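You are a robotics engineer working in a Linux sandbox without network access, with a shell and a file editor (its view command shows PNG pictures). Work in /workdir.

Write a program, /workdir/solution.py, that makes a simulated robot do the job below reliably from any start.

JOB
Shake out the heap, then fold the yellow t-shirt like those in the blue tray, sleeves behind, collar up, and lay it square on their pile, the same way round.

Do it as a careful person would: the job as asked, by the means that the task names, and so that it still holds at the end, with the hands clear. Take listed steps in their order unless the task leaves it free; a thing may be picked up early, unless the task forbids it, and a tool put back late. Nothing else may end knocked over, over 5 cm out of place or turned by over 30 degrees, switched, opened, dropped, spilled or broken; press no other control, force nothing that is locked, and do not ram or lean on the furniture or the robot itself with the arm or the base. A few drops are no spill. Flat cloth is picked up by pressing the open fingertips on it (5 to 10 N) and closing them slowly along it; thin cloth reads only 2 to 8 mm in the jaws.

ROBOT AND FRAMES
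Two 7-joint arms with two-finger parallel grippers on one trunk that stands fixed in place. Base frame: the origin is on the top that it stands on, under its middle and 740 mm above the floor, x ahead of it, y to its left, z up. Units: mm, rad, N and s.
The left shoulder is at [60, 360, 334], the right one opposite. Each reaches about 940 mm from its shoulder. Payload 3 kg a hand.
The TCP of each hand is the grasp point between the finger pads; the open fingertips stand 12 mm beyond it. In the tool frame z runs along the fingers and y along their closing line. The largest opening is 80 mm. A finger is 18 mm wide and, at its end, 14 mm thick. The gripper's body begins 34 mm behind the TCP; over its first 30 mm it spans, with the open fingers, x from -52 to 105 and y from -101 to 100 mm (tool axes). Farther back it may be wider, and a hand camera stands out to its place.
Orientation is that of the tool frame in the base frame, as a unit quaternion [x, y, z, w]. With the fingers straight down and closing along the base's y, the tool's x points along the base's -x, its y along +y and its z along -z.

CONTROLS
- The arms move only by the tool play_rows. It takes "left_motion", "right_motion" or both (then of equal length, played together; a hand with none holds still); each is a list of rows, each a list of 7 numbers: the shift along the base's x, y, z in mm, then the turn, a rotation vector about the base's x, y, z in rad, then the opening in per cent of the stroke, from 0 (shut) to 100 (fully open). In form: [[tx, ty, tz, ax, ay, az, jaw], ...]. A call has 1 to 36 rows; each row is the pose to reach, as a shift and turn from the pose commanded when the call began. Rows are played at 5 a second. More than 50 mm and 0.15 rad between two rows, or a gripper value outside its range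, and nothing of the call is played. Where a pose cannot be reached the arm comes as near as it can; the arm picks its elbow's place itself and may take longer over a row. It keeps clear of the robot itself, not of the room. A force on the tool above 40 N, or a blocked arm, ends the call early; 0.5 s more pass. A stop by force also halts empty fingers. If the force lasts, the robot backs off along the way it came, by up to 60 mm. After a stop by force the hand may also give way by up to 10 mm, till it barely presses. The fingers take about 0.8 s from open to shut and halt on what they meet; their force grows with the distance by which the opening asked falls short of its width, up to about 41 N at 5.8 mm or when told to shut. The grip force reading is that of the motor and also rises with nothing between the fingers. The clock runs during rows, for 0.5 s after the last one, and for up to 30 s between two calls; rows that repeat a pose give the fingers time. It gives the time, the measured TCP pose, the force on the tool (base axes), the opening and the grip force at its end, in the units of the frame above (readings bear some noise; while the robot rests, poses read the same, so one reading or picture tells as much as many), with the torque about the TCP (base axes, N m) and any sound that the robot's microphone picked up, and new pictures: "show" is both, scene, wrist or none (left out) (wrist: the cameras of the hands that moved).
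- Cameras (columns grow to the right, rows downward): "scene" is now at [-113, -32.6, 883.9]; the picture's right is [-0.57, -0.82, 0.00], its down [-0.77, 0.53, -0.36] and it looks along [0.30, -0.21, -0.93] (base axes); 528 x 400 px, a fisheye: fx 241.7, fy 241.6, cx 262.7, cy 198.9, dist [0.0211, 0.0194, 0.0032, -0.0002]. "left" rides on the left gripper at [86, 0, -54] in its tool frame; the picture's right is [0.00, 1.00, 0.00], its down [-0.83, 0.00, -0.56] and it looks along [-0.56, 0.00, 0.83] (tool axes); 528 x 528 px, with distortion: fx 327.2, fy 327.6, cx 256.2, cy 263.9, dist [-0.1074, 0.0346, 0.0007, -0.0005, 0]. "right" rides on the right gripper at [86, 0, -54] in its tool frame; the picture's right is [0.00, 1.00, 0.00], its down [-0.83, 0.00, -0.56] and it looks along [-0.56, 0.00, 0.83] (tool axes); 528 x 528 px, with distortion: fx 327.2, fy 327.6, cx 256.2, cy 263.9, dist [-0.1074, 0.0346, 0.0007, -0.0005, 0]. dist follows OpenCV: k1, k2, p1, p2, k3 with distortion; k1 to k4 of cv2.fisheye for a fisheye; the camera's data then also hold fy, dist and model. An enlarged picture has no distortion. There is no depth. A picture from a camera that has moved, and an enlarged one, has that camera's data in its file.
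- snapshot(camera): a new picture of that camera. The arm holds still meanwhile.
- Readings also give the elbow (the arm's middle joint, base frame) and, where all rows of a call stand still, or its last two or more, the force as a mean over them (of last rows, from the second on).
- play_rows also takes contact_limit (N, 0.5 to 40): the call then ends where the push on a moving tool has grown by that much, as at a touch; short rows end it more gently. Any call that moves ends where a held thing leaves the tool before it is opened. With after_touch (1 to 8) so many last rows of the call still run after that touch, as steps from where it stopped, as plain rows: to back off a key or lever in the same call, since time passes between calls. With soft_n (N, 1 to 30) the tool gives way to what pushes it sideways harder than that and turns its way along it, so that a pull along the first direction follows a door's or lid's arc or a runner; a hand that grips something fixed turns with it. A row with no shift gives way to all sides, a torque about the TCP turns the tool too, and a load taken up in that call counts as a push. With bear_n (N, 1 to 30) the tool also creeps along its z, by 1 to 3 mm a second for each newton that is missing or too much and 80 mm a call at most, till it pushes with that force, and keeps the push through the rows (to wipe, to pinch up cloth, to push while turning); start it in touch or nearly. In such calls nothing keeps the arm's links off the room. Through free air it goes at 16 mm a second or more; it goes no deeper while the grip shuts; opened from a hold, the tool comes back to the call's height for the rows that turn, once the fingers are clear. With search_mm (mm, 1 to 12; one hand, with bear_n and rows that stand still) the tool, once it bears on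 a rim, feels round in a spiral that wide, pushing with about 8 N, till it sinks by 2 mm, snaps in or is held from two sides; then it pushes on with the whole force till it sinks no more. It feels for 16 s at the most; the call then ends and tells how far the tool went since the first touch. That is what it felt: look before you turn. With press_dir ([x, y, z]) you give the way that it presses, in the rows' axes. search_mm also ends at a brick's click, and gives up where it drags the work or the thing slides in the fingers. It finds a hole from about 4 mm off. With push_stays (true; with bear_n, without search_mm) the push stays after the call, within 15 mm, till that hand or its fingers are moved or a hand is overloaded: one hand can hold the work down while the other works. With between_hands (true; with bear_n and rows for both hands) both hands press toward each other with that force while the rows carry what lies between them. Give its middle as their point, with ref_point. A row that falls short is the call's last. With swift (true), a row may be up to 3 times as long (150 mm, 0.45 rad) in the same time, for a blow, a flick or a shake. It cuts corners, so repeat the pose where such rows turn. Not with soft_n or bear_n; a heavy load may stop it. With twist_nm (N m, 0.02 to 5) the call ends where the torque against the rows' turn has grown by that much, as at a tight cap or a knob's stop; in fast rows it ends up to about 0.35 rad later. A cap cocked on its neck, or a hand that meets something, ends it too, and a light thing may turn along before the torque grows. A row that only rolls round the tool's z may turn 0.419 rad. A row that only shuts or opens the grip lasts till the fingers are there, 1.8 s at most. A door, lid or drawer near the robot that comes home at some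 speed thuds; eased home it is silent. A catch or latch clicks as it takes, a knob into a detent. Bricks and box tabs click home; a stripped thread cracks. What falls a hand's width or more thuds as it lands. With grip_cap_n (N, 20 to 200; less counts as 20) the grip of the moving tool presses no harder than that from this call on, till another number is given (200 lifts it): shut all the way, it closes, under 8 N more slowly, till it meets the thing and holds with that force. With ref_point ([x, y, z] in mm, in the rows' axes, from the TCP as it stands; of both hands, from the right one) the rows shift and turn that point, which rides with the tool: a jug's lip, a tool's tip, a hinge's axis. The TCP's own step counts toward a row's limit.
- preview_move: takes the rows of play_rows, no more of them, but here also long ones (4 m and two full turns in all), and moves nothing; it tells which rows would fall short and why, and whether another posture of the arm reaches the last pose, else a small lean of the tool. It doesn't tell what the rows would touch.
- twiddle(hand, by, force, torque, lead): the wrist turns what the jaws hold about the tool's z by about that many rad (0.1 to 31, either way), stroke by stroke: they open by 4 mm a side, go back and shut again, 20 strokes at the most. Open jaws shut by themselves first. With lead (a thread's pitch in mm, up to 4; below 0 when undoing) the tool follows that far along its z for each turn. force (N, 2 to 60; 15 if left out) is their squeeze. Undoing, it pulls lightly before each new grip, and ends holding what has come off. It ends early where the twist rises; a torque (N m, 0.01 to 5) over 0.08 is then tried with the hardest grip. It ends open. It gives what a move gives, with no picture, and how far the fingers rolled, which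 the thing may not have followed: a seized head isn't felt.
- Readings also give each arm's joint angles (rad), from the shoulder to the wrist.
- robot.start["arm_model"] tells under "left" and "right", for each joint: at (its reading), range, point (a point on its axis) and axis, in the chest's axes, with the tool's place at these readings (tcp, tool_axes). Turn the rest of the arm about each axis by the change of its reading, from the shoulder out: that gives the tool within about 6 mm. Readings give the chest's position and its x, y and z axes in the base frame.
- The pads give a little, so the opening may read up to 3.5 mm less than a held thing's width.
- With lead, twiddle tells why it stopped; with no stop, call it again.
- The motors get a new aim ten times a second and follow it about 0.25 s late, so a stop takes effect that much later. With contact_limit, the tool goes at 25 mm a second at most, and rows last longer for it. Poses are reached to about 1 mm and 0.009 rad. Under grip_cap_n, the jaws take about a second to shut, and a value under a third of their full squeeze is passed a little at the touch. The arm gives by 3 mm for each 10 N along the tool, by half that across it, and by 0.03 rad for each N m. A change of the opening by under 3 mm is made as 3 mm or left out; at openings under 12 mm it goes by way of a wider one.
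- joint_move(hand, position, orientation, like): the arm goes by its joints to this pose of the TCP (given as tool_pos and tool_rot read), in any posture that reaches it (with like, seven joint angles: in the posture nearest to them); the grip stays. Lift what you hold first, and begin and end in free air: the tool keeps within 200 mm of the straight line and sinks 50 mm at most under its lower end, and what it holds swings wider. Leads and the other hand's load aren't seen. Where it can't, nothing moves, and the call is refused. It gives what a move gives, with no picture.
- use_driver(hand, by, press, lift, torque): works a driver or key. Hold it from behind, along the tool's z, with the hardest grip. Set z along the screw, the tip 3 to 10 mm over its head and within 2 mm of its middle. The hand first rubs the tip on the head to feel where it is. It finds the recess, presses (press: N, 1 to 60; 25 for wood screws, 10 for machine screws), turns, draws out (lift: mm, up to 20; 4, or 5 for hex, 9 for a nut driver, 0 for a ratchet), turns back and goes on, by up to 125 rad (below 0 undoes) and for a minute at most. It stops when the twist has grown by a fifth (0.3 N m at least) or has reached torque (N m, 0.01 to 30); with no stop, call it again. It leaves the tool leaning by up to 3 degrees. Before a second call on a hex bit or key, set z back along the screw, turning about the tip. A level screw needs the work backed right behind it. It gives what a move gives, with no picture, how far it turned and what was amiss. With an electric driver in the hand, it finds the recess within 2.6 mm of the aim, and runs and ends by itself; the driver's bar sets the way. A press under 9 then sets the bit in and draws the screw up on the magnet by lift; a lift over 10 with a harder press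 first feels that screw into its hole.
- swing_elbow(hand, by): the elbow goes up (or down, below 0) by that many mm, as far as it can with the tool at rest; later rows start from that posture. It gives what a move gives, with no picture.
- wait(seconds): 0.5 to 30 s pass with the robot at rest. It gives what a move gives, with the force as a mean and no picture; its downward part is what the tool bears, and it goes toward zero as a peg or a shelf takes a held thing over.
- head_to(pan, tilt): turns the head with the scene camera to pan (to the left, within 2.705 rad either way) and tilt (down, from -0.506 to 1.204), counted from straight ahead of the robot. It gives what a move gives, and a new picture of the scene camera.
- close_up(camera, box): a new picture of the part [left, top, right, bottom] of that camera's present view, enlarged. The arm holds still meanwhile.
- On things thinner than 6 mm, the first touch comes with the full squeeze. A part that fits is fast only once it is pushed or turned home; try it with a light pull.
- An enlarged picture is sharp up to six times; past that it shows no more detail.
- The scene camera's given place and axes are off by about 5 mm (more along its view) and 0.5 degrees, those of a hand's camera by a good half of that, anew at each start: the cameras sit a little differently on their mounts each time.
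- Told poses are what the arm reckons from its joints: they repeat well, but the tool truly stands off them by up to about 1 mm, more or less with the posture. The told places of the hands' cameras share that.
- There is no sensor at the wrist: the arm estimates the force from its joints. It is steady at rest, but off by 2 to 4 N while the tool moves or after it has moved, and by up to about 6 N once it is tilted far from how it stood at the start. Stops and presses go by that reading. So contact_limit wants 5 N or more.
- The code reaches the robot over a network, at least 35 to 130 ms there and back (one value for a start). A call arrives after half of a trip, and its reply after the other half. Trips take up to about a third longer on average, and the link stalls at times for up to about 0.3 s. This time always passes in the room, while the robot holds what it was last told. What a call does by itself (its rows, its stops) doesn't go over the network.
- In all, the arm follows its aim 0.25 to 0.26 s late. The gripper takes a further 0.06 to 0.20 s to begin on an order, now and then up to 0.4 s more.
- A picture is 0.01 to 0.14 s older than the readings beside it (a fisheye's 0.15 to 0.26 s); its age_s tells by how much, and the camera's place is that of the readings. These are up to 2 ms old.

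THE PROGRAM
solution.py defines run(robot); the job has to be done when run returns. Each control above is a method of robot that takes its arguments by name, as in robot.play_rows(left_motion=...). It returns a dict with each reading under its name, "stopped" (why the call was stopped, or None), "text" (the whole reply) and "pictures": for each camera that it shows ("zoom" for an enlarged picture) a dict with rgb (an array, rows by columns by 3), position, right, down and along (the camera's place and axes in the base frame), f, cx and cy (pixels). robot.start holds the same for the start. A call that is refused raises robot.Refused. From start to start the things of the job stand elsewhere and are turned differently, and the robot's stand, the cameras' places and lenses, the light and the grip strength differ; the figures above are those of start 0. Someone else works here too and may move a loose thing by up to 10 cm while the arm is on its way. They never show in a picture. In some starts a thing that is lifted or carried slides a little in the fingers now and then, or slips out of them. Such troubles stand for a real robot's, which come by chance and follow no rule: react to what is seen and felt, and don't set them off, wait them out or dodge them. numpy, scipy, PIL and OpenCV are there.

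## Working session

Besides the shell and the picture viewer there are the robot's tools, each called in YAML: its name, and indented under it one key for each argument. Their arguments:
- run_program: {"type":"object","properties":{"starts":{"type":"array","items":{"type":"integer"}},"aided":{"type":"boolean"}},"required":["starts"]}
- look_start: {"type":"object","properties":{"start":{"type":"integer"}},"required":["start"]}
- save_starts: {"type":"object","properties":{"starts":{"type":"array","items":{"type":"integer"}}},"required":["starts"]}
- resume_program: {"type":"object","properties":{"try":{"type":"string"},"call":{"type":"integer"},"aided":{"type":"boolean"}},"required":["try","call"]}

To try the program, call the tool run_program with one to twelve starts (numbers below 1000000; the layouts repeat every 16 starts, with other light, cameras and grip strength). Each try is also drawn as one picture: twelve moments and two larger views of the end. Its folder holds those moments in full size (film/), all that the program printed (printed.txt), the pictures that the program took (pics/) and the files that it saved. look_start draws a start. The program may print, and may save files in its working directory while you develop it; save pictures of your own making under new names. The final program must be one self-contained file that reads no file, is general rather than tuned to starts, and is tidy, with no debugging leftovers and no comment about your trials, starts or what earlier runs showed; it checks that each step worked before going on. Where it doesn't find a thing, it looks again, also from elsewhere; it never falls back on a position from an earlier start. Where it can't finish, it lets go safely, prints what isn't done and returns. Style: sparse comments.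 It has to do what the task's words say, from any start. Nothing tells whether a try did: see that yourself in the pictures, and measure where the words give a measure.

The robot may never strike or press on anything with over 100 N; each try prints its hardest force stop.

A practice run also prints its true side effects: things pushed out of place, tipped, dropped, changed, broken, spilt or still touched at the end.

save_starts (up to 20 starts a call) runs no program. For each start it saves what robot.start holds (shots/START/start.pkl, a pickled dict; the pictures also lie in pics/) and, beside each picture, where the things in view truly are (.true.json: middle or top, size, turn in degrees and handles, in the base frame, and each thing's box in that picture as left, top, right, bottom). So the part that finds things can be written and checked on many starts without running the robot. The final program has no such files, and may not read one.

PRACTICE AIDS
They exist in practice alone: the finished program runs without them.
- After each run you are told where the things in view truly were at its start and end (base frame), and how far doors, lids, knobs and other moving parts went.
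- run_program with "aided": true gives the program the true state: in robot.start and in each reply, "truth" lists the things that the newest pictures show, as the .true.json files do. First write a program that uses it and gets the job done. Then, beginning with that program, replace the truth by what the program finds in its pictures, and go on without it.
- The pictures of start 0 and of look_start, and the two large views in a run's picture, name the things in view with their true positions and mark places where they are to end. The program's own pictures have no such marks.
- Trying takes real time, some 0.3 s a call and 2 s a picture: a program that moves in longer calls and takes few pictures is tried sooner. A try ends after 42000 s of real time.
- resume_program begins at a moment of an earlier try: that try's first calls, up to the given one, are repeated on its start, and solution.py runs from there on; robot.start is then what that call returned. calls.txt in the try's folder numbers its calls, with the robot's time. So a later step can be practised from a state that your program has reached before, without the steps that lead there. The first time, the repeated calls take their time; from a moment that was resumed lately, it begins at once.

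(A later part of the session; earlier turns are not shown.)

```bash
cd /workdir; cat src/b_move.py
```

```text
FAST, BRISK, EASY, SLOW = 115.0, 70.0, 45.0, 14.0  # mm a row
FINGERS_DOWN = Rotation.from_quat([0, 1, 0, 0])
TIP, FINGER = 12.0, 14.0
UPPER_ARM, FOREARM = 327.0, 393.0
DETOUR, NEARLY = 65.0, 42.0  # how far an arm may fall short of a pose on its way, and in a plan where none is better
# Balls (x, y, z, radius) that fill the hand and wrist, in the tool frame.
HAND_BALLS = np.array([(0, 0, -10, 28), (0, 68, -70, 38), (0, -68, -70, 38), (0, 0, -70, 42),
                       (80, 0, -70, 35), (0, 0, -150, 50), (0, 0, -220, 54)], float)


def at(place=None, turn=None, jaw=None, rows=1):
    """A waypoint: TCP place, (yaw, pitch, roll) from fingers down, opening in mm. What is left out stays."""
    blank = [np.nan] * 3
    return vec(blank if place is None else place, blank if turn is None else turn, np.nan if jaw is None else jaw, rows)


def rotation(turn):
    return Rotation.from_euler("ZYX", turn, degrees=True) * FINGERS_DOWN


def drop_to_tips(turn, opening):
    """How far the lowest corner of the fingertips lies below the TCP."""
    corners = [(x, y * (opening / 2 + FINGER), TIP) for x in (-9, 9) for y in (-1, 1)]
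    return -rotation(turn).apply(corners)[:, 2].min()


def tilted(turn, towards, degrees):
    """That turn, rolled so that the fingers point that much towards a side."""
    return vec(turn[:2], degrees * np.sign(left_of(direction(turn[0])) @ towards))


def balls(poses):
    return poses[:, None, :3] + np.einsum("nij,bj->nbi", rotation(poses[:, 3:6]).as_matrix(), HAND_BALLS[:, :3])


def radius(hand, place):
    return np.linalg.norm(place[..., :2] - SHOULDER[hand], axis=-1)


def azimuth(hand, place):
    return heading(place[..., :2] - SHOULDER[hand])


def easy_yaw(hand, place):
    """The yaw that leaves the last joint in the middle of its range."""
    return azimuth(hand, place) - 45 * SIDE[hand]


def wrist_strain(hand, place, lean):
    """How far the wrist is out of easy range or too straight, or the elbow behind its base, at an outward lean."""
    a = np.radians(lean)
    out = radius(hand, place) - 207 * np.sin(a) - 88 * np.cos(a)
    up = place[..., 2] + 207 * np.cos(a) - 88 * np.sin(a) - 333
    span = np.hypot(out, up)
    bend = np.arccos(np.clip((UPPER_ARM**2 + span**2 - FOREARM**2) / (2 * UPPER_ARM * span), -1, 1))
    elbow_out, elbow_up = (UPPER_ARM * f(np.arctan2(up, out) + bend) for f in (np.cos, np.sin))
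    wrist = np.degrees(np.arctan2(up - elbow_up, out - elbow_out)) + 78 - lean
    return (np.maximum(span - 680, 0) + np.maximum(250 - span, 0) + np.maximum(-40 - elbow_out, 0)
            + 0.5 * np.maximum(14 - wrist, 0))


def leaning(hand, place, yaw, level=False, apart=np.inf):
    """The turn with that yaw, leant no more than reach needs, and away from a hand that far ahead of it.

    Level keeps both fingertips at one height and the camera off the table.
    """
    leans = np.arange(-30.0, 46, 2)
    lean = np.radians(leans[np.argmin(wrist_strain(hand, place, leans) + 0.05 * np.abs(leans))])
    ahead, aside = np.sin(lean) * direction(azimuth(hand, place) - yaw)
    roll = np.degrees(np.arcsin(aside))
    pitch = min(-np.degrees(np.arctan2(ahead, np.cos(lean))), max((apart - 205) / 5, -14))
    return vec(yaw, max(pitch, -16), np.clip(roll, -5, 5)) if level else vec(yaw, pitch, roll)


def hover(hand, place, z):
    """The point at that height over a place, or as near to it as the arm gets with ease."""
    outward = unit(place[:2] - SHOULDER[hand])
    return vec(place[:2] + outward * max(340 - radius(hand, place), 0), z)


def leaving(hand, place, sweep=None):
    """The way of an opened hand off the cloth, sweeping its fingers out of it first."""
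    swept = [] if sweep is None else [at(place := place + vec(sweep, 0), rows=3)]
    return swept + [at(place + 20 * UP), at(hover(hand, place, place[2] + 75))]


def lack(value, least):
    return np.maximum(least - value, 0)**2


def reach_cost(hand, place, z=0.0):
    """Some hundreds where a place at about that height is awkward to reach, over ten thousand where it cannot be."""
    r = radius(hand, place)
    arm, post = unit(place - SHOULDER[hand]), POST - SHOULDER[hand]
    past_post = np.linalg.norm(post - np.clip(arm @ post, 0, r)[..., None] * arm, axis=-1)
    near = sum(weight * lack(r - 0.2 * z, least) for weight, least in ((0.03, 430), (0.3, 325), (3, 260)))
    return near + 2 * lack(past_post, 190) + lack(radius(OTHER[hand], place), 280) + 3 * lack(-r, -760)


def pair_cost(left, right, z=0.0):
    """Grows as two hands get out of easy reach or into the way of each other's arm."""
    apart = np.linalg.norm(left - right, axis=-1)
    lean = unit(left - right) * np.clip(0.6 * (205 - apart), 0, 40)[..., None]
    cost = reach_cost("left", left + lean, z) + reach_cost("right", right - lean, z)
    for hand, own, other in (("left", left, right), ("right", right, left)):
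        arm = unit(own - SHOULDER[hand])
        aside = -SIDE[hand] * np.sum((other - own) * left_of(arm), -1)
        needed = np.clip(0.55 * (radius(hand, own) + 0.5 * z - 0.9 * apart - 394), 20, 0.4 * apart + 60)
        cost = cost + 3 * lack(aside, needed) * (np.sum((other - own) * arm, -1) < 0)
    return cost


def back_to_back(places):
    """Yaws that point the cameras away from each other, the jaws closing across the line between the hands."""
    yaw = wrap(heading(places["left"][:2] - places["right"][:2]) - 90)
    return {"left": yaw - 90, "right": yaw + 90}


def joined(*parts):
    return {hand: [waypoint for part in parts for waypoint in part[hand]] for hand in parts[0]}


class Pinch:
    """At edge points, the inner finger rests on the cloth while the outer one, tilted down to the table, sweeps the edge in."""

    def __init__(self, table, edges, outward, yaws, width=36, over=3, tilt=4, thickness=4):
        self.again = lambda k: Pinch(table, edges, outward, yaws, width + 6 * k, over - 7 * k, tilt / (1 + k), thickness)
        self.approach, self.sweep, self.grips = {}, {}, {}
        self.apart = np.linalg.norm(edges["left"] - edges["right"]) if len(edges) == 2 else np.inf
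        across = outward * np.cos(np.radians(tilt))
        clear = max(thickness - (width + FINGER) * np.sin(np.radians(tilt)), 0) + 2
        for hand, edge in edges.items():
            turn = tilted(leaning(hand, vec(edge, TIP), yaws[hand], True, self.apart), -outward, tilt)
            tip = rotation(turn).apply([0, 0, TIP])[:2]
            room = min(table.inside(edge) - FINGER, max(table.from_tray(edge + FINGER * outward) - 10, -25))
            grip = self.grips[hand] = edge + min(over, room) * outward - width * across
            start, end = (vec(grip + gap / 2 * across - tip, drop_to_tips(turn, gap) + clear) for gap in (width, 1.5 * thickness))
            self.approach[hand] = [at(hover(hand, start, 110), turn, width), at(start + 25 * UP), at(start, rows=2)]
            self.sweep[hand] = [at(rows=3), at(end, jaw=1.5 * thickness, rows=5)]

    def then(self, *paths):
        return joined(self.approach, self.sweep, *paths)


class ForceStop(Setback):
    """The robot ended a move early."""


class Arms:
    def __init__(self, robot):
        self.robot, self.state = robot, robot.start
        self.aim = {hand: vec(np.zeros(6), min(self.gap(hand), 80)) for hand in HANDS}
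        for hand in HANDS:
            self.reset(hand)

    def reset(self, hand):
        """Aim at where the hand is, with the angles told in the way nearest to the last aim."""
        yaw, pitch, roll = (self.turn(hand) * FINGERS_DOWN.inv()).as_euler("ZYX", degrees=True)
        last = self.aim[hand][3:6]
        change = min((wrap(turn - last) for turn in ((yaw, pitch, roll), (yaw + 180, 180 - pitch, roll + 180))), key=np.linalg.norm)
        self.aim[hand] = vec(self.place(hand), last + change, self.aim[hand][6])

    def place(self, hand):
        return np.array(self.state[hand + "_tool_pos"], float)

    def turn(self, hand):
        return Rotation.from_quat(self.state[hand + "_tool_rot"])

    def gap(self, hand):
        return self.state[hand + "_finger_gap"]

    def holds(self, hand):
        return self.aim[hand][6] == 0 and self.gap(hand) > 0.6

    def call(self, name, **arguments):
        try:
            reply = getattr(self.robot, name)(**arguments)
        except self.robot.Refused as refusal:
            raise Setback(f"{name} was refused: {refusal}") from refusal
        if "left_tool_pos" in reply:
            self.state = reply
        return reply

    def picture(self, camera):
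        picture = self.call("snapshot", camera=camera)["pictures"][camera]
        return dict(picture, last_row=350) if camera in HANDS else picture

    def enlarged(self, scene, point, half):
        """A close-up of the scene camera around a point."""
        middle = project(scene, point[None])[0]
        reach = np.clip(half * scene["f"] / np.linalg.norm(point - scene["position"]), 30, 190)
        rows, columns = scene["rgb"].shape[:2]
        middle = np.clip(middle, reach, [columns - reach, rows - reach])
        box = [int(b) for b in (*(middle - reach), *(middle + reach))]
        return self.call("close_up", camera="scene", box=box)["pictures"]["zoom"]

    def plan(self, paths, step):
        """One pose a row for each hand, the hands passing their waypoints together."""
        poses = {hand: self.aim[hand][None] for hand in paths}
        for k in range(max(map(len, paths.values()))):
            lines, rows = {}, 1
            for hand, path in paths.items():
                start, waypoint = poses[hand][-1], path[k] if k < len(path) else at()
                line = np.linspace(start, np.where(np.isnan(waypoint[:7]), start, waypoint[:7]), 121)
                r = radius(hand, line)
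                least = np.minimum(min(r[0], r[-1]), np.interp(line[:, 2], (150, 400), (345, 440)))
                line[:, :2] += unit(line[:, :2] - SHOULDER[hand]) * np.maximum(least - r, 0)[:, None]
                change = 120 * np.diff(line, axis=0)
                rows = max(rows, waypoint[7], np.linalg.norm(change[:, :3], axis=1).max() / step,
                           np.linalg.norm(change[0, 3:6]) / (6.8 * max(1, step / EASY)))
                lines[hand] = line
            picks = np.linspace(0, 120, int(np.ceil(rows - 1e-6)) + 1)[1:]
            for hand, line in lines.items():
                poses[hand] = np.vstack([poses[hand], np.array([np.interp(picks, range(121), c) for c in line.T]).T])
        return {hand: p[1:] for hand, p in poses.items()}

    def rows(self, poses):
        return {hand + "_motion": np.c_[p[:, :3] - self.place(hand),
                                        (rotation(p[:, 3:6]) * self.turn(hand).inv()).as_rotvec(),
                                        np.clip(p[:, 6] / 0.8, 0, 100)].tolist() for hand, p in poses.items()}

    def hand_gap(self, poses):
        left, right = (balls(poses.get(hand, self.aim[hand][None])) for hand in HANDS)
        sizes = HAND_BALLS[:, 3]
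        return np.min(np.linalg.norm(left[:, :, None] - right[:, None], axis=-1) - sizes[:, None] - sizes)

    def shortfall(self, paths):
        """Roughly how far the arms would fall short on these paths."""
        paths = {hand: [vec(waypoint[:7], 1) for waypoint in path] for hand, path in paths.items()}
        for step in (EASY, BRISK, 100.0, 140.0):
            poses = self.plan(paths, step)
            if len(next(iter(poses.values()))) <= 36:
                break
        try:
            text = self.call("preview_move", **{name: rows[:36] for name, rows in self.rows(poses).items()})["text"]
        except Setback:
            return np.inf
        misses = re.findall(r"fall short: row ([\d, ]+).*?short by ([\d.]+) mm and ([\d.]+) rad", text)
        sizes = [12 * rows.count(",") + float(mm) + 150 * float(rad) + 1 for rows, mm, rad in misses]
        return 0.0 if "every row is in reach" in text else max(sizes, default=np.inf)

    def pick(self, choices, slack=0.0):
        """The first of some (paths, ...) that the arms can follow, or else the best within the slack."""
        least, best = slack, None
        for choice in choices:
            miss = self.shortfall(choice[0])
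            if not miss:
                note("pick", [c is choice for c in choices].index(True), "of", len(choices))  #DEV
                return choice
            if miss < least:
                least, best = miss, choice
        note("pick NONE of", len(choices), least, best is not None)  #DEV
        return best

    def jump(self, hand, pose):
        """Go to a pose by the joints, ending with the elbow up; tells whether the arm could."""
        base, wrist = SIDE[hand] * np.radians([-azimuth(hand, pose), pose[3] - azimuth(hand, pose)])
        try:
            reply = self.call("joint_move", hand=hand, position=pose[:3].tolist(), orientation=rotation(pose[3:6]).as_quat().tolist(),
                              like=[float(q) for q in (base, 0.1, 0, 2.2, 0, 0.9, wrist)])
        except Setback:
            return False
        self.aim[hand] = vec(pose[:6], self.aim[hand][6])
        if reply["stopped"]:
            self.reset(hand)
        return not reply["stopped"]

    def untwist(self, drift=0.35):
        """Over many moves the upper arms drift round; turn them back."""
        for hand in HANDS:
            if abs(self.state[hand + "_joint angles"][2]) > drift and self.place(hand)[2] > 90:
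                self.jump(hand, self.aim[hand])

    def travel(self, poses):
        """Take empty hands through free air; arms that get stuck on the way go on by their joints."""
        try:
            self.move({hand: [pose] for hand, pose in poses.items()})
        except Setback:
            stuck = [hand for hand in sorted(poses, key=lambda h: -self.place(h)[2]) if not self.jump(hand, poses[hand])]
            note("JUMPED", stuck)  #DEV
            if not all(self.jump(hand, poses[hand]) for hand in stuck):
                raise
        self.untwist()

    def move(self, paths, step=FAST, slack=22.0, **options):
        """Follow waypoints; the last has to be reached within the slack."""
        poses = self.plan(paths, step)
        if self.hand_gap(poses) < min(5, self.hand_gap({}) - 1):
            return self.move_in_turn(paths, step)
        if step > EASY:
            options["swift"] = True
        shortfalls = 0
        while len(next(iter(poses.values()))):
            turned = np.max([np.abs(p[:, 3:6] - self.aim[hand][3:6]).sum(1) for hand, p in poses.items()], 0)
            count = min(36, int(np.argmax(np.r_[turned, 999] > 170)))
            played, miss = self.play({hand: p[:count] for hand, p in poses.items()}, options)
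            poses = {hand: p[played:] for hand, p in poses.items()}
            shortfalls += played < count
            if miss > (DETOUR if len(next(iter(poses.values()))) else slack) or shortfalls > 9:
                raise Setback("a pose was out of reach")
            if played < count:
                poses = self.plan({hand: [vec(pose, 1) for pose in p] for hand, p in poses.items()}, step)

    def move_in_turn(self, paths, step):
        clear = [hand for hand in paths if self.hand_gap(self.plan({hand: paths[hand]}, step)) > 5]
        if len(paths) < 2 or not clear or any(map(self.holds, HANDS)):
            raise Setback("the hands would meet")
        for hand in (clear[0], OTHER[clear[0]]):
            self.move({hand: paths[hand]}, step)

    def play(self, poses, options):
        """Play rows; tells how many were played and by how much the last of them fell short."""
        reply = self.call("play_rows", **self.rows(poses), **options)
        poses = {hand: np.vstack([self.aim[hand], p]) for hand, p in poses.items()}
        miss = np.max([np.linalg.norm(p[:, :3] - self.place(hand), axis=1)
                       + 100 * (rotation(p[:, 3:6]) * self.turn(hand).inv()).magnitude() for hand, p in poses.items()], 0)
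        last, short = len(miss) - 1, re.search(r"out of reach.*?row (\d+)", reply["text"])
        if reply["stopped"]:
            last -= np.argmin(miss[::-1])
        elif short:
            last = min(int(short[1]), last)
        for hand, p in poses.items():
            self.aim[hand] = vec(self.place(hand), p[last, 3:]) if reply["stopped"] or short or miss[last] > 15 else p[last]
            twist = (rotation(p[last, 3:6]) * self.turn(hand).inv()).magnitude()
            if twist > (0.025 if short else 0.04) and abs(abs(p[last, 4]) - 90) > 15:
                self.reset(hand)
        if reply["stopped"]:
            raise ForceStop(reply["stopped"])
        return last, miss[last]
```

```bash
cd /workdir; sed -n 1,520p src/c_job.py
```

```text
HANG = {hand: np.array([555.0, 70 * SIDE[hand], 740.0]) for hand in HANDS}
HOLD = np.array([540.0, 0.0, 505.0])
OPEN_AREA = 100000.0
MOTIF_AT = -160.0
SLIDES = (0, 30, 60, 90, 120)  # how far the strip may be drawn along before it is folded across
CORNER, BITE = 20.0, 48.0  # a folded shirt is gripped this far in from its sides and from its fold
TAKING, LAYING = ((-150, 0), (-50, 190)), ((125, 190), (-115, 60))  # where along it, and how high, the hands then work
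SLIDING, PARKING, CRAMPED = 1000.0, 4000.0, 60000.0  # costs of extra moves, and of a top that is too small
TIME_LIMIT = 1200.0
P = {}  #DEV


def lattice(first, turns, step):
    """That frame, followed by frames all over the top that are turned from it by these angles."""
    x, y, turn = (g.ravel() for g in np.meshgrid(np.arange(200.0, 720, step), np.arange(-400.0, 401, step), turns))
    return Frame(np.vstack([first.origin, np.c_[x, y]]), first.angle + np.r_[0, turn])


def two_hand_cost(poses):
    """The cost of some (point, point, height) in a row, whichever hand takes which point."""
    return np.minimum(sum(pair_cost(a, b, z) for a, b, z in poses), sum(pair_cost(b, a, z) for a, b, z in poses))


def corner_cost(frame, side, stations):
    """The cost of holding a folded shirt by its corners, the left hand at that side of it."""
    return sum(pair_cost(frame.world(70 * side, v), frame.world(-70 * side, v), z) for v, z in stations)


def unlike_best(frames, cost, count):
    """The indices of the cheapest frames, leaving out those very like a cheaper one."""
    cost, best = cost.copy(), []
    for _ in range(count):
        best.append(np.argmin(cost))
        offsets = np.c_[frames.origin - frames.origin[best[-1]], 150 * (frames.along - frames.along[best[-1]])]
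        cost[np.linalg.norm(offsets, axis=1) < 55] = np.inf
    return best


def rank_places(table, outline, half, drag, way, *later):
    """Places to lay the shirt down, the best first, as (cost, frame headed the way of the drag, side of the left hand).

    The outline, given in that frame with the left hand at +u, has to be on the free top. The drag goes away from
    the robot (way 1), towards it or either way. Later steps add their costs, each to the best places so far.
    """
    grids = np.meshgrid(np.arange(100.0, 720, 20), np.arange(-340.0, 341, 20), np.arange(-90.0, 91, 10), way or (1, -1))
    x, y, angle, way = (g.ravel() for g in grids)
    frames, sides = Frame(np.c_[x, y], angle + 90 - 90 * way), -way[:, None]
    cost = 0.002 * np.sum((frames.world(0, -200) - [420, 0])**2, 1) + 0.12 * angle**2
    for u, v, weight in outline:
        points = frames.world(u * sides, v)
        cost += weight * lack(table.room(points), 25) + 6 * min(weight, 1) * lack(table.inside(points), -15)
        cost += 60 * min(weight, 0.4) * lack(table.from_tray(points), 20)
    for v, z in ((0, 0), (-drag, 200)):
        hands = [frames.world(u * sides, v) for u in (half, -half)]
        cost += pair_cost(*hands, z) + (z == 0) * sum(10 * lack(table.inside(place), 10) + 2 * table.crowding(place) for place in hands)
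    for step, count in zip(later, (6000, 300)):
        keep = np.argsort(cost)[:count]
        frames, sides, cost = frames[keep], sides[keep], cost[keep] + step(frames[keep], sides[keep])
    note("place", [(int(cost[k]), *frames.origin[k].astype(int).tolist(), int(wrap(frames.angle[k]))) for k in unlike_best(frames, cost, 2)])  #DEV
    return [(cost[k], frames[k], sides[k, 0]) for k in unlike_best(frames, cost, 10)]


def next_grip_cost(table, *pairs):
    """For rank_places: the cost of next pinching these pairs of points."""
    def cost(frames, sides):
        points = [[frames.world(u * sides, v) for u, v in pair] for pair in pairs]
        return sum(two_hand_cost([(a, b, 0)]) + table.crowding(a) + table.crowding(b) for a, b in points)
    return cost


def side_fold_cost(table, shirts):
    """How awkward it is to fold both sides of shirts that lie so."""
    cost = 0
    for s in (1, -1):
        poses = [(shirts.world(s * u, -120), shirts.world(s * w, -400), 0) for u, w in ((215, 135), (-25, 55))]
        cost += 0.6 * two_hand_cost(poses) + sum(map(table.crowding, poses[0][:2]))
    return cost


def cross_fold_cost(table, shirts, slide):
    """How awkward it is to fold strips across, after drawing them along that far."""
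    stations = ((-15, 30), (slide - 15, 0), (slide - 230, 150), (slide - 445, 50))
    crowding = sum(table.crowding(shirts.world(u, v)) for u in (-70, 70) for v in (slide - 15, slide - 445))
    overhang = sum(10 * lack(table.inside(shirts.world(u, slide - 470)), 0) for u in (-60, 60))
    return 3 * slide + crowding + overhang + np.minimum(*(corner_cost(shirts, side, stations) for side in (1, -1)))


def parcel_from(shirts, slide):
    return Frame(shirts.world(0, slide - 340), shirts.angle + 180)


def folding_places(table, half, held_at, way, docks=None):
    """Places to lay the shirt, held that far along it, so that it can be folded and, given the docks, stacked."""
    by_hem = held_at < -SHIRT_LENGTH / 2
    depth = -held_at if by_hem else SHIRT_LENGTH + held_at
    outline = [(s * u, held_at - v if by_hem else v - held_at, weight) for s in (1, -1) for u, v, weight in
               ((0, 0, 0.2), (60, 10, 3), (130, -40, 0.7), (195, -68, 0.5), (250, -105, 1.3), (205, -188, 1), (160, -250, 0.4),
                (160, -310, 0.4), (160, -370, 0.4), (170, -426, 2.8), (115, -426, 0.4), (60, -426, 0.4), (0, -426, 0.2))]
    outline += [(s * 100, -depth - 35, 0.04) for s in (1, -1)]

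    def shirts(frames):
        return Frame(frames.world(0, held_at if by_hem else -held_at), frames.angle + 180 * by_hem)

    def folding(frames, _):
        return side_fold_cost(table, shirts(frames)) + np.min([cross_fold_cost(table, shirts(frames), slide) for slide in SLIDES[::2]], 0)

    def stacking(frames, _):
        folds = np.array([cross_fold_cost(table, shirts(frames), slide) for slide in SLIDES[::2]])
        return np.min(folds + [docks.stacking_cost(parcel_from(shirts(frames), slide)) for slide in SLIDES[::2]], 0) - folds.min(0)

    return rank_places(table, outline, half, depth + 37, way, *[folding, stacking][:1 + bool(docks)]), depth


def rim_grips(tray, size, goal):
    """(cost, hand, frames on the way) for sliding the tray by its rim, at the corners where the pile leaves room."""
    options = []
    for hand, side, (inward, ahead) in product(HANDS, (1, -1), ((24, 1.5), (1.5, 24))):
        grip = Frame(tray.world(side * (size[0] / 2 - inward), ahead - size[1] / 2), tray.angle + (180 if ahead > inward else -90 * side))
        way = [tray.carried(grip, tray.towards(goal, share)) for share in np.linspace(0, 1, 9)]
        spots, wrists = (np.array([f.world(0, lean) for f in way]) for lean in (0, 103))
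        twist = np.array([f.angle for f in way]) - easy_yaw(hand, wrists)
        turns = 360 * np.round((twist.max(0) + twist.min(0)) / 720)
        cost = reach_cost(hand, wrists) + lack(radius(hand, spots), 300) + 3 * lack(-np.abs(twist - turns), -135)
        options.append((cost.max(0), hand, [Frame(f.origin, f.angle - turns) for f in way]))
    return options


def border(parcels):
    return np.array([parcels.world(u, v) for u, v in resample(np.array([(-95, -115), (95, -115), (95, 115), (-95, 115.0)]), 52)[0]])


def slide_cost(table, tray, size, goals):
    """How awkward it is to slide the tray to each of these places."""
    cost = np.min([cost for cost, _, _ in rim_grips(tray, size, goals)], 0) + 3 * lack(table.inside(goals.origin), 90)
    for pose in (tray.towards(goals, share) for share in np.linspace(0.125, 1, 8)):
        cost += 5 * lack(np.maximum(table.inside(pose.origin), -tray.gap(pose.origin, size)), 20)
        cost += sum(5 * lack(pose.gap(foot, size), 125) for foot in SHOULDER.values()) + 5 * lack(pose.gap(POST, size), 90)
    return cost + SLIDING + np.linalg.norm(goals.origin - tray.origin, axis=1) + 6 * np.abs(goals.angle - tray.angle)


class Docks:
    """Places of the tray, its present one first, at which both hands reach over the pile."""

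    def __init__(self, table, tray, size):
        self.tray, self.size = tray, size
        frames = lattice(tray, np.arange(-150, 151, 15), 30)
        kept = []
        for side in (1, -1):
            cost = corner_cost(frames, side, LAYING)
            near = np.r_[0, 1 + np.argsort((cost + 3 * lack(table.inside(frames.origin), 90))[1:])[:2000]]
            cost = cost[near] + np.r_[0, slide_cost(table, tray, size, frames[near[1:]])]
            kept += [(near[k], side, cost[k]) for k in np.r_[0, 1 + np.argsort(cost[1:])[:120]]]
        index, self.sides, self.costs = map(np.array, zip(*kept))
        self.frames, self.moved = frames[index], index > 0

    def costs_for(self, parcels):
        """For each dock and each folded shirt, how awkward it is to bring them together."""
        docks, side = self.frames[:, None, None], self.sides[:, None]
        gap = np.min([self.tray.towards(docks, share).gap(border(parcels), self.size).min(1) for share in (0.5, 0.8, 1)], 0)
        hands = np.array([parcels.world(u, v) for u in (-70, 70) for v in (-130, -90)])
        taking = np.where(side > 0, *(corner_cost(parcels, s, TAKING) for s in (1, -1)))
        turn = wrap(parcels.angle + 90 + 90 * side) - wrap(self.frames.angle[:, None] + 90 + 90 * side)
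        return (self.costs[:, None] + taking + 8 * np.abs(turn) + 1.5 * lack(docks.gap(hands, self.size).min(1), 100)
                + 8 * lack(gap, 30) * self.moved[:, None])

    def stacking_cost(self, parcels):
        """The cost of stacking folded shirts, from where they lie or by way of another place."""
        taking = np.minimum(*(corner_cost(parcels, side, TAKING) for side in (1, -1)))
        return np.minimum(self.costs_for(parcels).min(0), taking + self.costs.min() + 2 * PARKING)


def parking_places(table, docks, parcel):
    """Places at which the folded shirt could wait for the tray, with the whole cost of stacking it from there."""
    parks = lattice(parcel, np.arange(-90, 91, 15), 30)
    cost = PARKING + 2 * lack(table.room(border(parks)).min(0), 15) + 15 * np.abs(parks.angle - parcel.angle)
    cost += sum(table.crowding(parks.world(u, -115)) + 10 * lack(table.inside(parks.world(u, -135)), 20) for u in (-80, 80))
    cost += np.min([corner_cost(parcel, s, TAKING) + corner_cost(parks, s, LAYING) for s in (1, -1)], 0)
    keep = np.argsort(cost + np.minimum(*(corner_cost(parks, s, TAKING) for s in (1, -1))))[:1000]
    parks, cost = parks[keep], cost[keep] + docks.costs_for(parks[keep]).min(0)
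    return [(cost[k], parks[k]) for k in unlike_best(parks, cost, 4)]


def way_aside(table, tray, size):
    """Stages by which the tray leaves the middle of the top: out to the far edge, and along it up to the robot's foot."""
    outward, offset = table.far_edge
    edge = Frame(tray.origin + (offset - 90 - tray.origin @ outward) * outward, tray.angle)
    stops = Frame(edge.origin - np.arange(0.0, 600, 5)[:, None] * table.seam.along, np.full(120, tray.angle))
    clear = np.min([stops.gap(foot, size) for foot in (POST, *SHOULDER.values())], 0) > 125
    goal = stops[np.cumprod(clear).sum() - 1]
    return [edge, edge.towards(goal, 0.65), goal]


def alike(frame, other, slack):
    return np.linalg.norm(frame.origin - other.origin) < slack and abs(wrap(frame.angle - other.angle)) < slack / 3


def share_out(a, b):
    """Which hand takes which of two points."""
    return dict(zip(HANDS, (a, b) if pair_cost(a, b) <= pair_cost(b, a) else (b, a)))


def stretched(half):
    """The way to the poses in which the hands hold the shirt out, that far to either side."""
    return {hand: [at(HOLD + [0, half * SIDE[hand], 0], (-90 * SIDE[hand], -10, 0)), at()] for hand in HANDS}


def crossing(rays):
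    """The point nearest to several (start, direction) rays."""
    sums = [np.eye(3) - np.outer(along, along) for _, along in rays]
    return np.linalg.solve(sum(sums), sum(m @ start for m, (start, _) in zip(sums, rays)))


def ray_to(picture, point):
    start = np.asarray(picture["position"], float)
    return start, unit(point - start)


class Job:
    def __init__(self, robot):
        self.arms = Arms(robot)
        self.scene = self.table = self.pile = self.pile_size = self.eye = None
        self.tray = self.tray_size = self.home = None
        self.aside, self.slid, self.failed = [], False, []
        self.pile_top = 36.0
        self.shirt_at = self.frame = self.porthole = None
        self.stage, self.lays = "loose", []
        self.relays = self.refolds = self.misses = self.shifts = self.stackings = 0

    # Looking

    def waiting(self, hand):
        return at((520, 400 * SIDE[hand], 380), (-30 * SIDE[hand], 0, 0))

    def stand_by(self):
        self.arms.travel({hand: self.waiting(hand) for hand in HANDS})

    def go_to_start(self, paths, afresh):
        """Bring the empty hands to the start of some paths; tells how far they would fall short from there on."""
        arms, start = self.arms, {hand: path[:1] for hand, path in paths.items()}
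        if afresh:
            self.stand_by()
        with suppress(Setback):
            if not arms.shortfall(start if afresh else paths):
                arms.move(start)
                arms.untwist()
                return arms.shortfall(paths)
        return np.inf

    def get_set(self, choices, slack=0.0):
        """Go to the start of the first (paths, ...) that the arms can follow, or else of the best within the slack."""
        least, best = np.inf, None
        for afresh, choice in [*product([False], choices), *product([True], choices[:4])]:
            miss = self.go_to_start(choice[0], afresh)
            if not miss:
                note("set", [c is choice for c in choices].index(True), "of", len(choices), afresh)  #DEV
                return choice
            if miss < least:
                least, best = miss, choice
        note("set NONE of", len(choices), "least", least, "slack", slack)  #DEV
        return best if least < slack and self.go_to_start(best[0], True) < 1.3 * slack else None

    def look_down(self, centre, height, hands=HANDS, back=60.0):
        """A picture from a hand camera above a place, about that far nearer to the arm's foot."""
        choices = []
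        for hand, facing, behind in product(hands, (1, -1), np.arange(-200.0, 360, 20)):
            yaw = azimuth(hand, centre) - 90 * (1 - facing) * SIDE[hand]
            turn = vec(yaw, min(22 - np.degrees(np.arctan2(behind, height)), 35), 0)
            place = vec(centre - behind * direction(yaw), height) - rotation(turn).apply([86, 0, -54])
            strain = wrist_strain(hand, place, -facing * turn[1]) + max(330 - radius(hand, place), 0) - 3 * facing
            strain += 0.1 * abs(facing * behind - back) + 0.02 * abs(radius(hand, centre) - 480)
            choices.append((strain, hand, place, turn))
        _, hand, place, turn = min(choices, key=lambda c: c[0])
        self.arms.travel({hand: at(place, turn), OTHER[hand]: self.waiting(OTHER[hand])})
        return self.arms.picture(hand)

    def overview(self, attempt=0):
        """A picture of the whole top; later attempts take it with the head and the arms elsewhere."""
        aside = (400, 400, 140)[attempt % 3]
        self.arms.travel({h: at((520, aside * SIDE[h], 380), (-30 * SIDE[h], 0, 0)) for h in HANDS})
        self.scene = self.arms.call("head_to", pan=(0.0, 0.6, -0.6, 0.3)[attempt % 4], tilt=0.95)["pictures"]["scene"]
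        return self.scene

    def top_view(self):
        return View.level(self.overview(), (450, 0), (650, 950), z=0, res=4)

    def survey(self):
        pile = self.seek_pile()
        height = self.motif_height(pile)
        note("top", height)  #DEV
        if height is None or not 10 < height < 150:
            raise Setback("the pile could not be measured")
        self.pile_top = height
        self.note_pile(self.pile_in(pile.view.picture, pile.centre) or pile)
        self.tray, self.tray_size = find_tray(pile, self.pile.angle)
        if np.any(self.tray_size < self.pile_size + 20):
            raise Setback("the tray's rim was not made out")
        self.table = Table(self.top_view(), self.tray, self.tray_size)
        note("edges", self.table.far_edge); keep("scene", self.scene)  #DEV
        self.home, self.shirt_at = self.tray, self.spot_shirt(self.scene)
        if self.table.far_edge and min(folding_places(self.table, 135, -70, way)[0][0][0] for way in (1, -1)) > CRAMPED:
            self.table.open_annex()
            self.aside = way_aside(self.table, self.tray, self.tray_size)
            note("ASIDE", [f.origin.round() for f in self.aside])  #DEV

    def pile_in(self, picture, centre):
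        keep("pile", picture)  #DEV
        piles = find_piles(View.level(picture, centre, (320, 320), self.pile_top - 12, 1.5))
        return piles[0] if piles else None

    def see_pile(self, centre):
        """What lies in the tray, seen whole from above it; None where it is not there."""
        self.eye = min(HANDS, key=lambda h: radius(h, centre))
        for _ in range(3):
            pile = self.pile_in(self.look_down(centre, 430, [self.eye], 0), centre)
            if pile is None or pile.whole and np.linalg.norm(pile.centre - centre) < 45:
                break
            centre = pile.centre
        return pile

    def seek_pile(self):
        """What lies in the tray, looked for where it last was and then all over the top."""
        pile = self.tray and self.see_pile(self.tray.origin)
        for attempt in range(self.misses, self.misses + 6):
            if not pile:
                piles = find_piles(View.level(self.overview(attempt), (450, 0), (650, 1000), z=24, res=4))
                pile = piles and self.see_pile(piles[0].centre)
        if not pile:
            raise Setback("the tray with the pile was not found")
        return pile

    def motif_height(self, pile):
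        """The height of the motif on a pile just seen, from a second view a step aside."""
        arms, hand = self.arms, self.eye
        aside = left_of(direction(arms.aim[hand][3]))
        arms.move({hand: [at(arms.place(hand) - vec(150 * aside * np.sign(aside[1] * arms.place(hand)[1]), 0)), at()]}, BRISK)
        other = self.pile_in(arms.picture(hand), pile.centre)
        if not (other and other.shows_motif and pile.shows_motif):
            return None
        rays = [ray_to(p.view.picture, vec(p.porthole(), p.view.origin[2])) for p in (pile, other)]
        point = crossing(rays)
        return point[2] if np.linalg.norm(np.cross(point - rays[0][0], rays[0][1])) < 3 else None

    def note_pile(self, blob):
        """The pile's frame, centred across on the motif of its top shirt."""
        frame, self.pile_size = collar_frame(blob)
        aside = frame.local(blob.view.lifted(blob.porthole(), self.pile_top))[0]
        self.pile = Frame(frame.world(np.clip(0.7 * aside, -8, 8), 0), frame.angle)
        note("pile", self.pile.origin.round(), round(wrap(self.pile.angle)), self.pile_size.round(), round(aside), truth_pile(self.pile))  #DEV

    def place_tray(self, tray):
        self.pile = self.tray.carried(self.pile, tray)
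        self.tray = self.table.tray = tray
        if not self.slid:
            self.home = tray

    def follow_tray(self):
        """Look where the tray now stands, and give what lies in it."""
        pile = self.seek_pile()
        tray, size = find_tray(pile, self.tray.angle)
        note("tray", tray.origin.round(), round(wrap(tray.angle)), size.round(), "moved", self.tray.local(tray.origin).round(), round(tray.angle - self.tray.angle, 1))  #DEV
        if np.all(np.abs(size - self.tray_size) < 18):
            self.place_tray(tray)
        return pile

    def loose_cloths(self, view):
        off_pile = np.min([self.table.from_tray(view.lifted(view.grid(), z)) for z in (RIM, self.pile_top + 40)], 0) > -6
        return [b for b in view.cloths(6000, off_pile) if self.table.room(b.centre) > -130]

    def spot_shirt(self, scene):
        cloths = self.loose_cloths(View.level(scene, (450, 0), (650, 950), z=30, res=4))
        return cloths[0].centre if cloths else None

    def see_shirt(self, height=620.0, z=3.0):
        """The whole shirt as a hand camera sees it from above."""
        followed = False
        for attempt in range(6):
            if self.shirt_at is None:
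                self.shirt_at = self.spot_shirt(self.overview(attempt))
            if self.shirt_at is None:
                continue
            view = View.level(self.look_down(self.shirt_at, height), self.shirt_at, (400, 400), z)
            if not followed and np.sum(np.abs(self.table.from_tray(view.points(view.blue)) - 90) < 45) > 120:
                note("TRAY MOVED?")  #DEV
                self.follow_tray()
                followed = True
            cloths = self.loose_cloths(view)
            self.shirt_at = (cloths[0].outline.min(0) + cloths[0].outline.max(0)) / 2 if cloths else None
            if cloths and (cloths[0].whole or attempt > 1):
                keep("shirt", view.picture)  #DEV
                return cloths[0]
            height = max(height, 620.0)
        raise Setback("the shirt was not found")

    def snagged(self, hand):
        """Whether the hand's camera shows cloth on its open fingers."""
        x, y, z = self.arms.turn(hand).as_matrix().T
        view = View(self.arms.call("snapshot", camera=hand)["pictures"][hand], self.arms.place(hand) + 9 * x, [y, z], (-70, -22), (70, 8), 1.0)
        across, along = np.moveaxis(view.grid(), -1, 0)
        finger = np.abs(np.abs(across) - self.arms.gap(hand) / 2 - 5 - 0.55 * np.maximum(-along, 0)) < 3
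        note("snag", hand, round(view.yellow[finger].mean(), 2)); keep("snag", view.picture)  #DEV
        return view.yellow[finger].mean() > 0.12

    # Gripping

    def pinch(self, pinch):
        """Take the cloth and tell where; a hand that comes up empty tries again farther in."""
        arms, grips, empty = self.arms, {}, list(pinch.grips)
        idle = {h: [self.waiting(h)] for h in HANDS if h not in empty}
        for attempt in range(3):
            trial = pinch.again(attempt)
            arms.move({**idle, **{h: trial.approach[h] for h in empty}})
            with suppress(ForceStop):
                arms.move({h: trial.sweep[h] for h in empty}, EASY, bear_n=6, press_dir=[0, 0, -1])
            for _ in range(3):
                with suppress(ForceStop):
                    arms.move({h: [at(arms.place(h) + 2 * UP, jaw=0), at(arms.place(h) + 7 * UP, rows=2)] for h in empty}, EASY)
                    break
            grips.update({h: trial.grips[h] for h in empty})
            empty = [h for h in grips if not arms.holds(h)]
            note("gaps", [arms.gap(h) for h in grips])  #DEV
            if not empty:
                return grips
            note("MISSED", empty)  #DEV
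            arms.move({h: [at(arms.place(h) + 25 * UP)] for h in empty}, EASY)
        raise Setback("the cloth could not be pinched")

    def check_grip(self, *hands):
        for hand in hands:
            if not self.arms.holds(hand):
                raise Setback(f"the {hand} hand has no cloth")

    def release(self, opening, sweep=None):
        self.arms.move({h: [at(jaw=opening), *leaving(h, self.arms.aim[h][:3], sweep)] for h in HANDS}, EASY)

    def free_fingers(self):
        """Work off any cloth that stayed hooked on a finger."""
        arms = self.arms
        for attempt in range(4):
            hooked = [h for h in HANDS if self.snagged(h)]
            if not hooked:
                return
            note("SNAGGED", hooked)  #DEV
            aside = 45 * direction(100.0 * attempt)
            arms.move({h: [at(vec(arms.place(h)[:2], 45), jaw=8), at(jaw=76, rows=3), at(vec(arms.place(h)[:2] + aside, 150), jaw=20),
                           at(vec(arms.place(h)[:2] - aside, 110)), at(vec(arms.place(h)[:2], 170), jaw=44), at()] for h in hooked}, BRISK)

    def free_yaws(self, hand, place, yaws):
        """Those yaws, each in its usable turn and the best first, that keep the hand off the robot's feet."""
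        middle = easy_yaw(hand, place)
        yaws = middle + wrap(np.asarray(yaws, float) - middle)
        body = balls(np.array([vec(place, 0, yaw, 0, 0) for yaw in yaws]))[:, :5, :2]
        gaps = np.minimum(radius(hand, body) - 190, np.linalg.norm(body - POST, axis=-1) - 125).min(1)
        off = np.abs(yaws - middle)
        cost = 0.2 * off + 4 * np.maximum(off - 135, 0) + 2 * np.maximum(-gaps, 0)
        return yaws[np.argsort(cost)]

    # Shaking out

    def take_up(self, blob, attempt):
        """Take the heap by its top, or a flatter tangle by a corner; gives the hand that holds it."""
        arms = self.arms
        if blob.area < 36000 and attempt == 0:
            hand = self.top_grip(vec(blob.centre, 62), 48)
            arms.move({hand: [at(vec(blob.centre, 62)), at(jaw=0)]}, EASY)
            self.check_grip(hand)
            return hand
        merit = np.linalg.norm(blob.outline - blob.centre, axis=1) - np.sqrt([reach_cost(h, blob.outline) for h in HANDS])
        merit -= 3 * np.maximum(30 - self.table.room(blob.outline), 0) + np.maximum(95 - self.table.from_tray(blob.outline), 0)
        choices = []
        for _ in range(6):
            arm, k = np.unravel_index(np.argmax(merit), merit.shape)
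            hand, corner = HANDS[arm], blob.outline[k]
            merit[arm, np.linalg.norm(blob.outline - corner, axis=1) < 70] = -np.inf
            outward = unit(corner - blob.centre)
            yaw = self.free_yaws(hand, corner, heading(outward) + np.array([90, -90]))[0]
            pinch = Pinch(self.table, {hand: corner}, outward, {hand: yaw}, 40, 0, 4, 9)
            choices.append(({**pinch.then(), OTHER[hand]: [self.waiting(OTHER[hand])]}, pinch))
        choice = self.get_set(choices[attempt % 3 // 2:])
        if choice is None:
            return self.press_up(vec(blob.spot_near(self.table.roomiest("left"), 30), 45), 45)
        return next(iter(self.pinch(choice[1])))

    def top_grip(self, place, opening):
        """Bring the handier hand, opened, over a place."""
        hand = min(HANDS, key=lambda h: reach_cost(h, place[:2]) + abs(radius(h, place) - 480))
        turns = [leaning(hand, place, yaw, place[2] < 50) for yaw in self.free_yaws(hand, place[:2], np.arange(0, 360, 30))[:4]]
        idle = {OTHER[hand]: [self.waiting(OTHER[hand])]}
        if not self.get_set([({hand: [at(place + 90 * UP, turn, opening), at(place)], **idle},) for turn in turns]):
            raise Setback("the shirt is out of reach")
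        return hand

    def press_up(self, place, depth):
        """Feel down from a place for cloth that has no edge to take it by, and pinch it up."""
        arms, hand = self.arms, self.top_grip(place, 50)
        arms.move({hand: [at(place)]}, EASY)
        with suppress(ForceStop):
            arms.move({hand: [at(place - depth * UP)]}, SLOW, contact_limit=5)
        with suppress(ForceStop):
            arms.move({hand: [at(rows=3), at(jaw=8, rows=6)]}, EASY, bear_n=6, press_dir=[0, 0, -1])
        arms.move({hand: [at(arms.place(hand) + 2 * UP, jaw=0), at(arms.place(hand) + 10 * UP, rows=2)]}, EASY)
        self.check_grip(hand)
        return hand

    def hang_up(self, holder, first=()):
        catcher = OTHER[holder]
        side = SIDE[catcher]
        ready = at(HANG[holder] + [115, 245 * side, -400], (-115 * side, -80, 0), 80)
        self.arms.move({holder: [*first, at(HANG[holder], (45 * side, -40, 0)), at()],
                        catcher: [*[self.waiting(catcher) for _ in first], ready]}, 90.0)
        self.check_grip(holder)

    def sight_tip(self, catcher, near):
        """A ray to the cloth just above the lowest tip of the hanging shirt."""
        picture = self.arms.picture(catcher)
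        sideways = left_of(unit(near[:2] - np.asarray(picture["position"])[:2]))
        view = View.upright(picture, near, sideways, 200, 120, 620)
        cloths = [b for b in view.cloths(1500) if abs(b.centre[0]) < 130]
        if not cloths:
```

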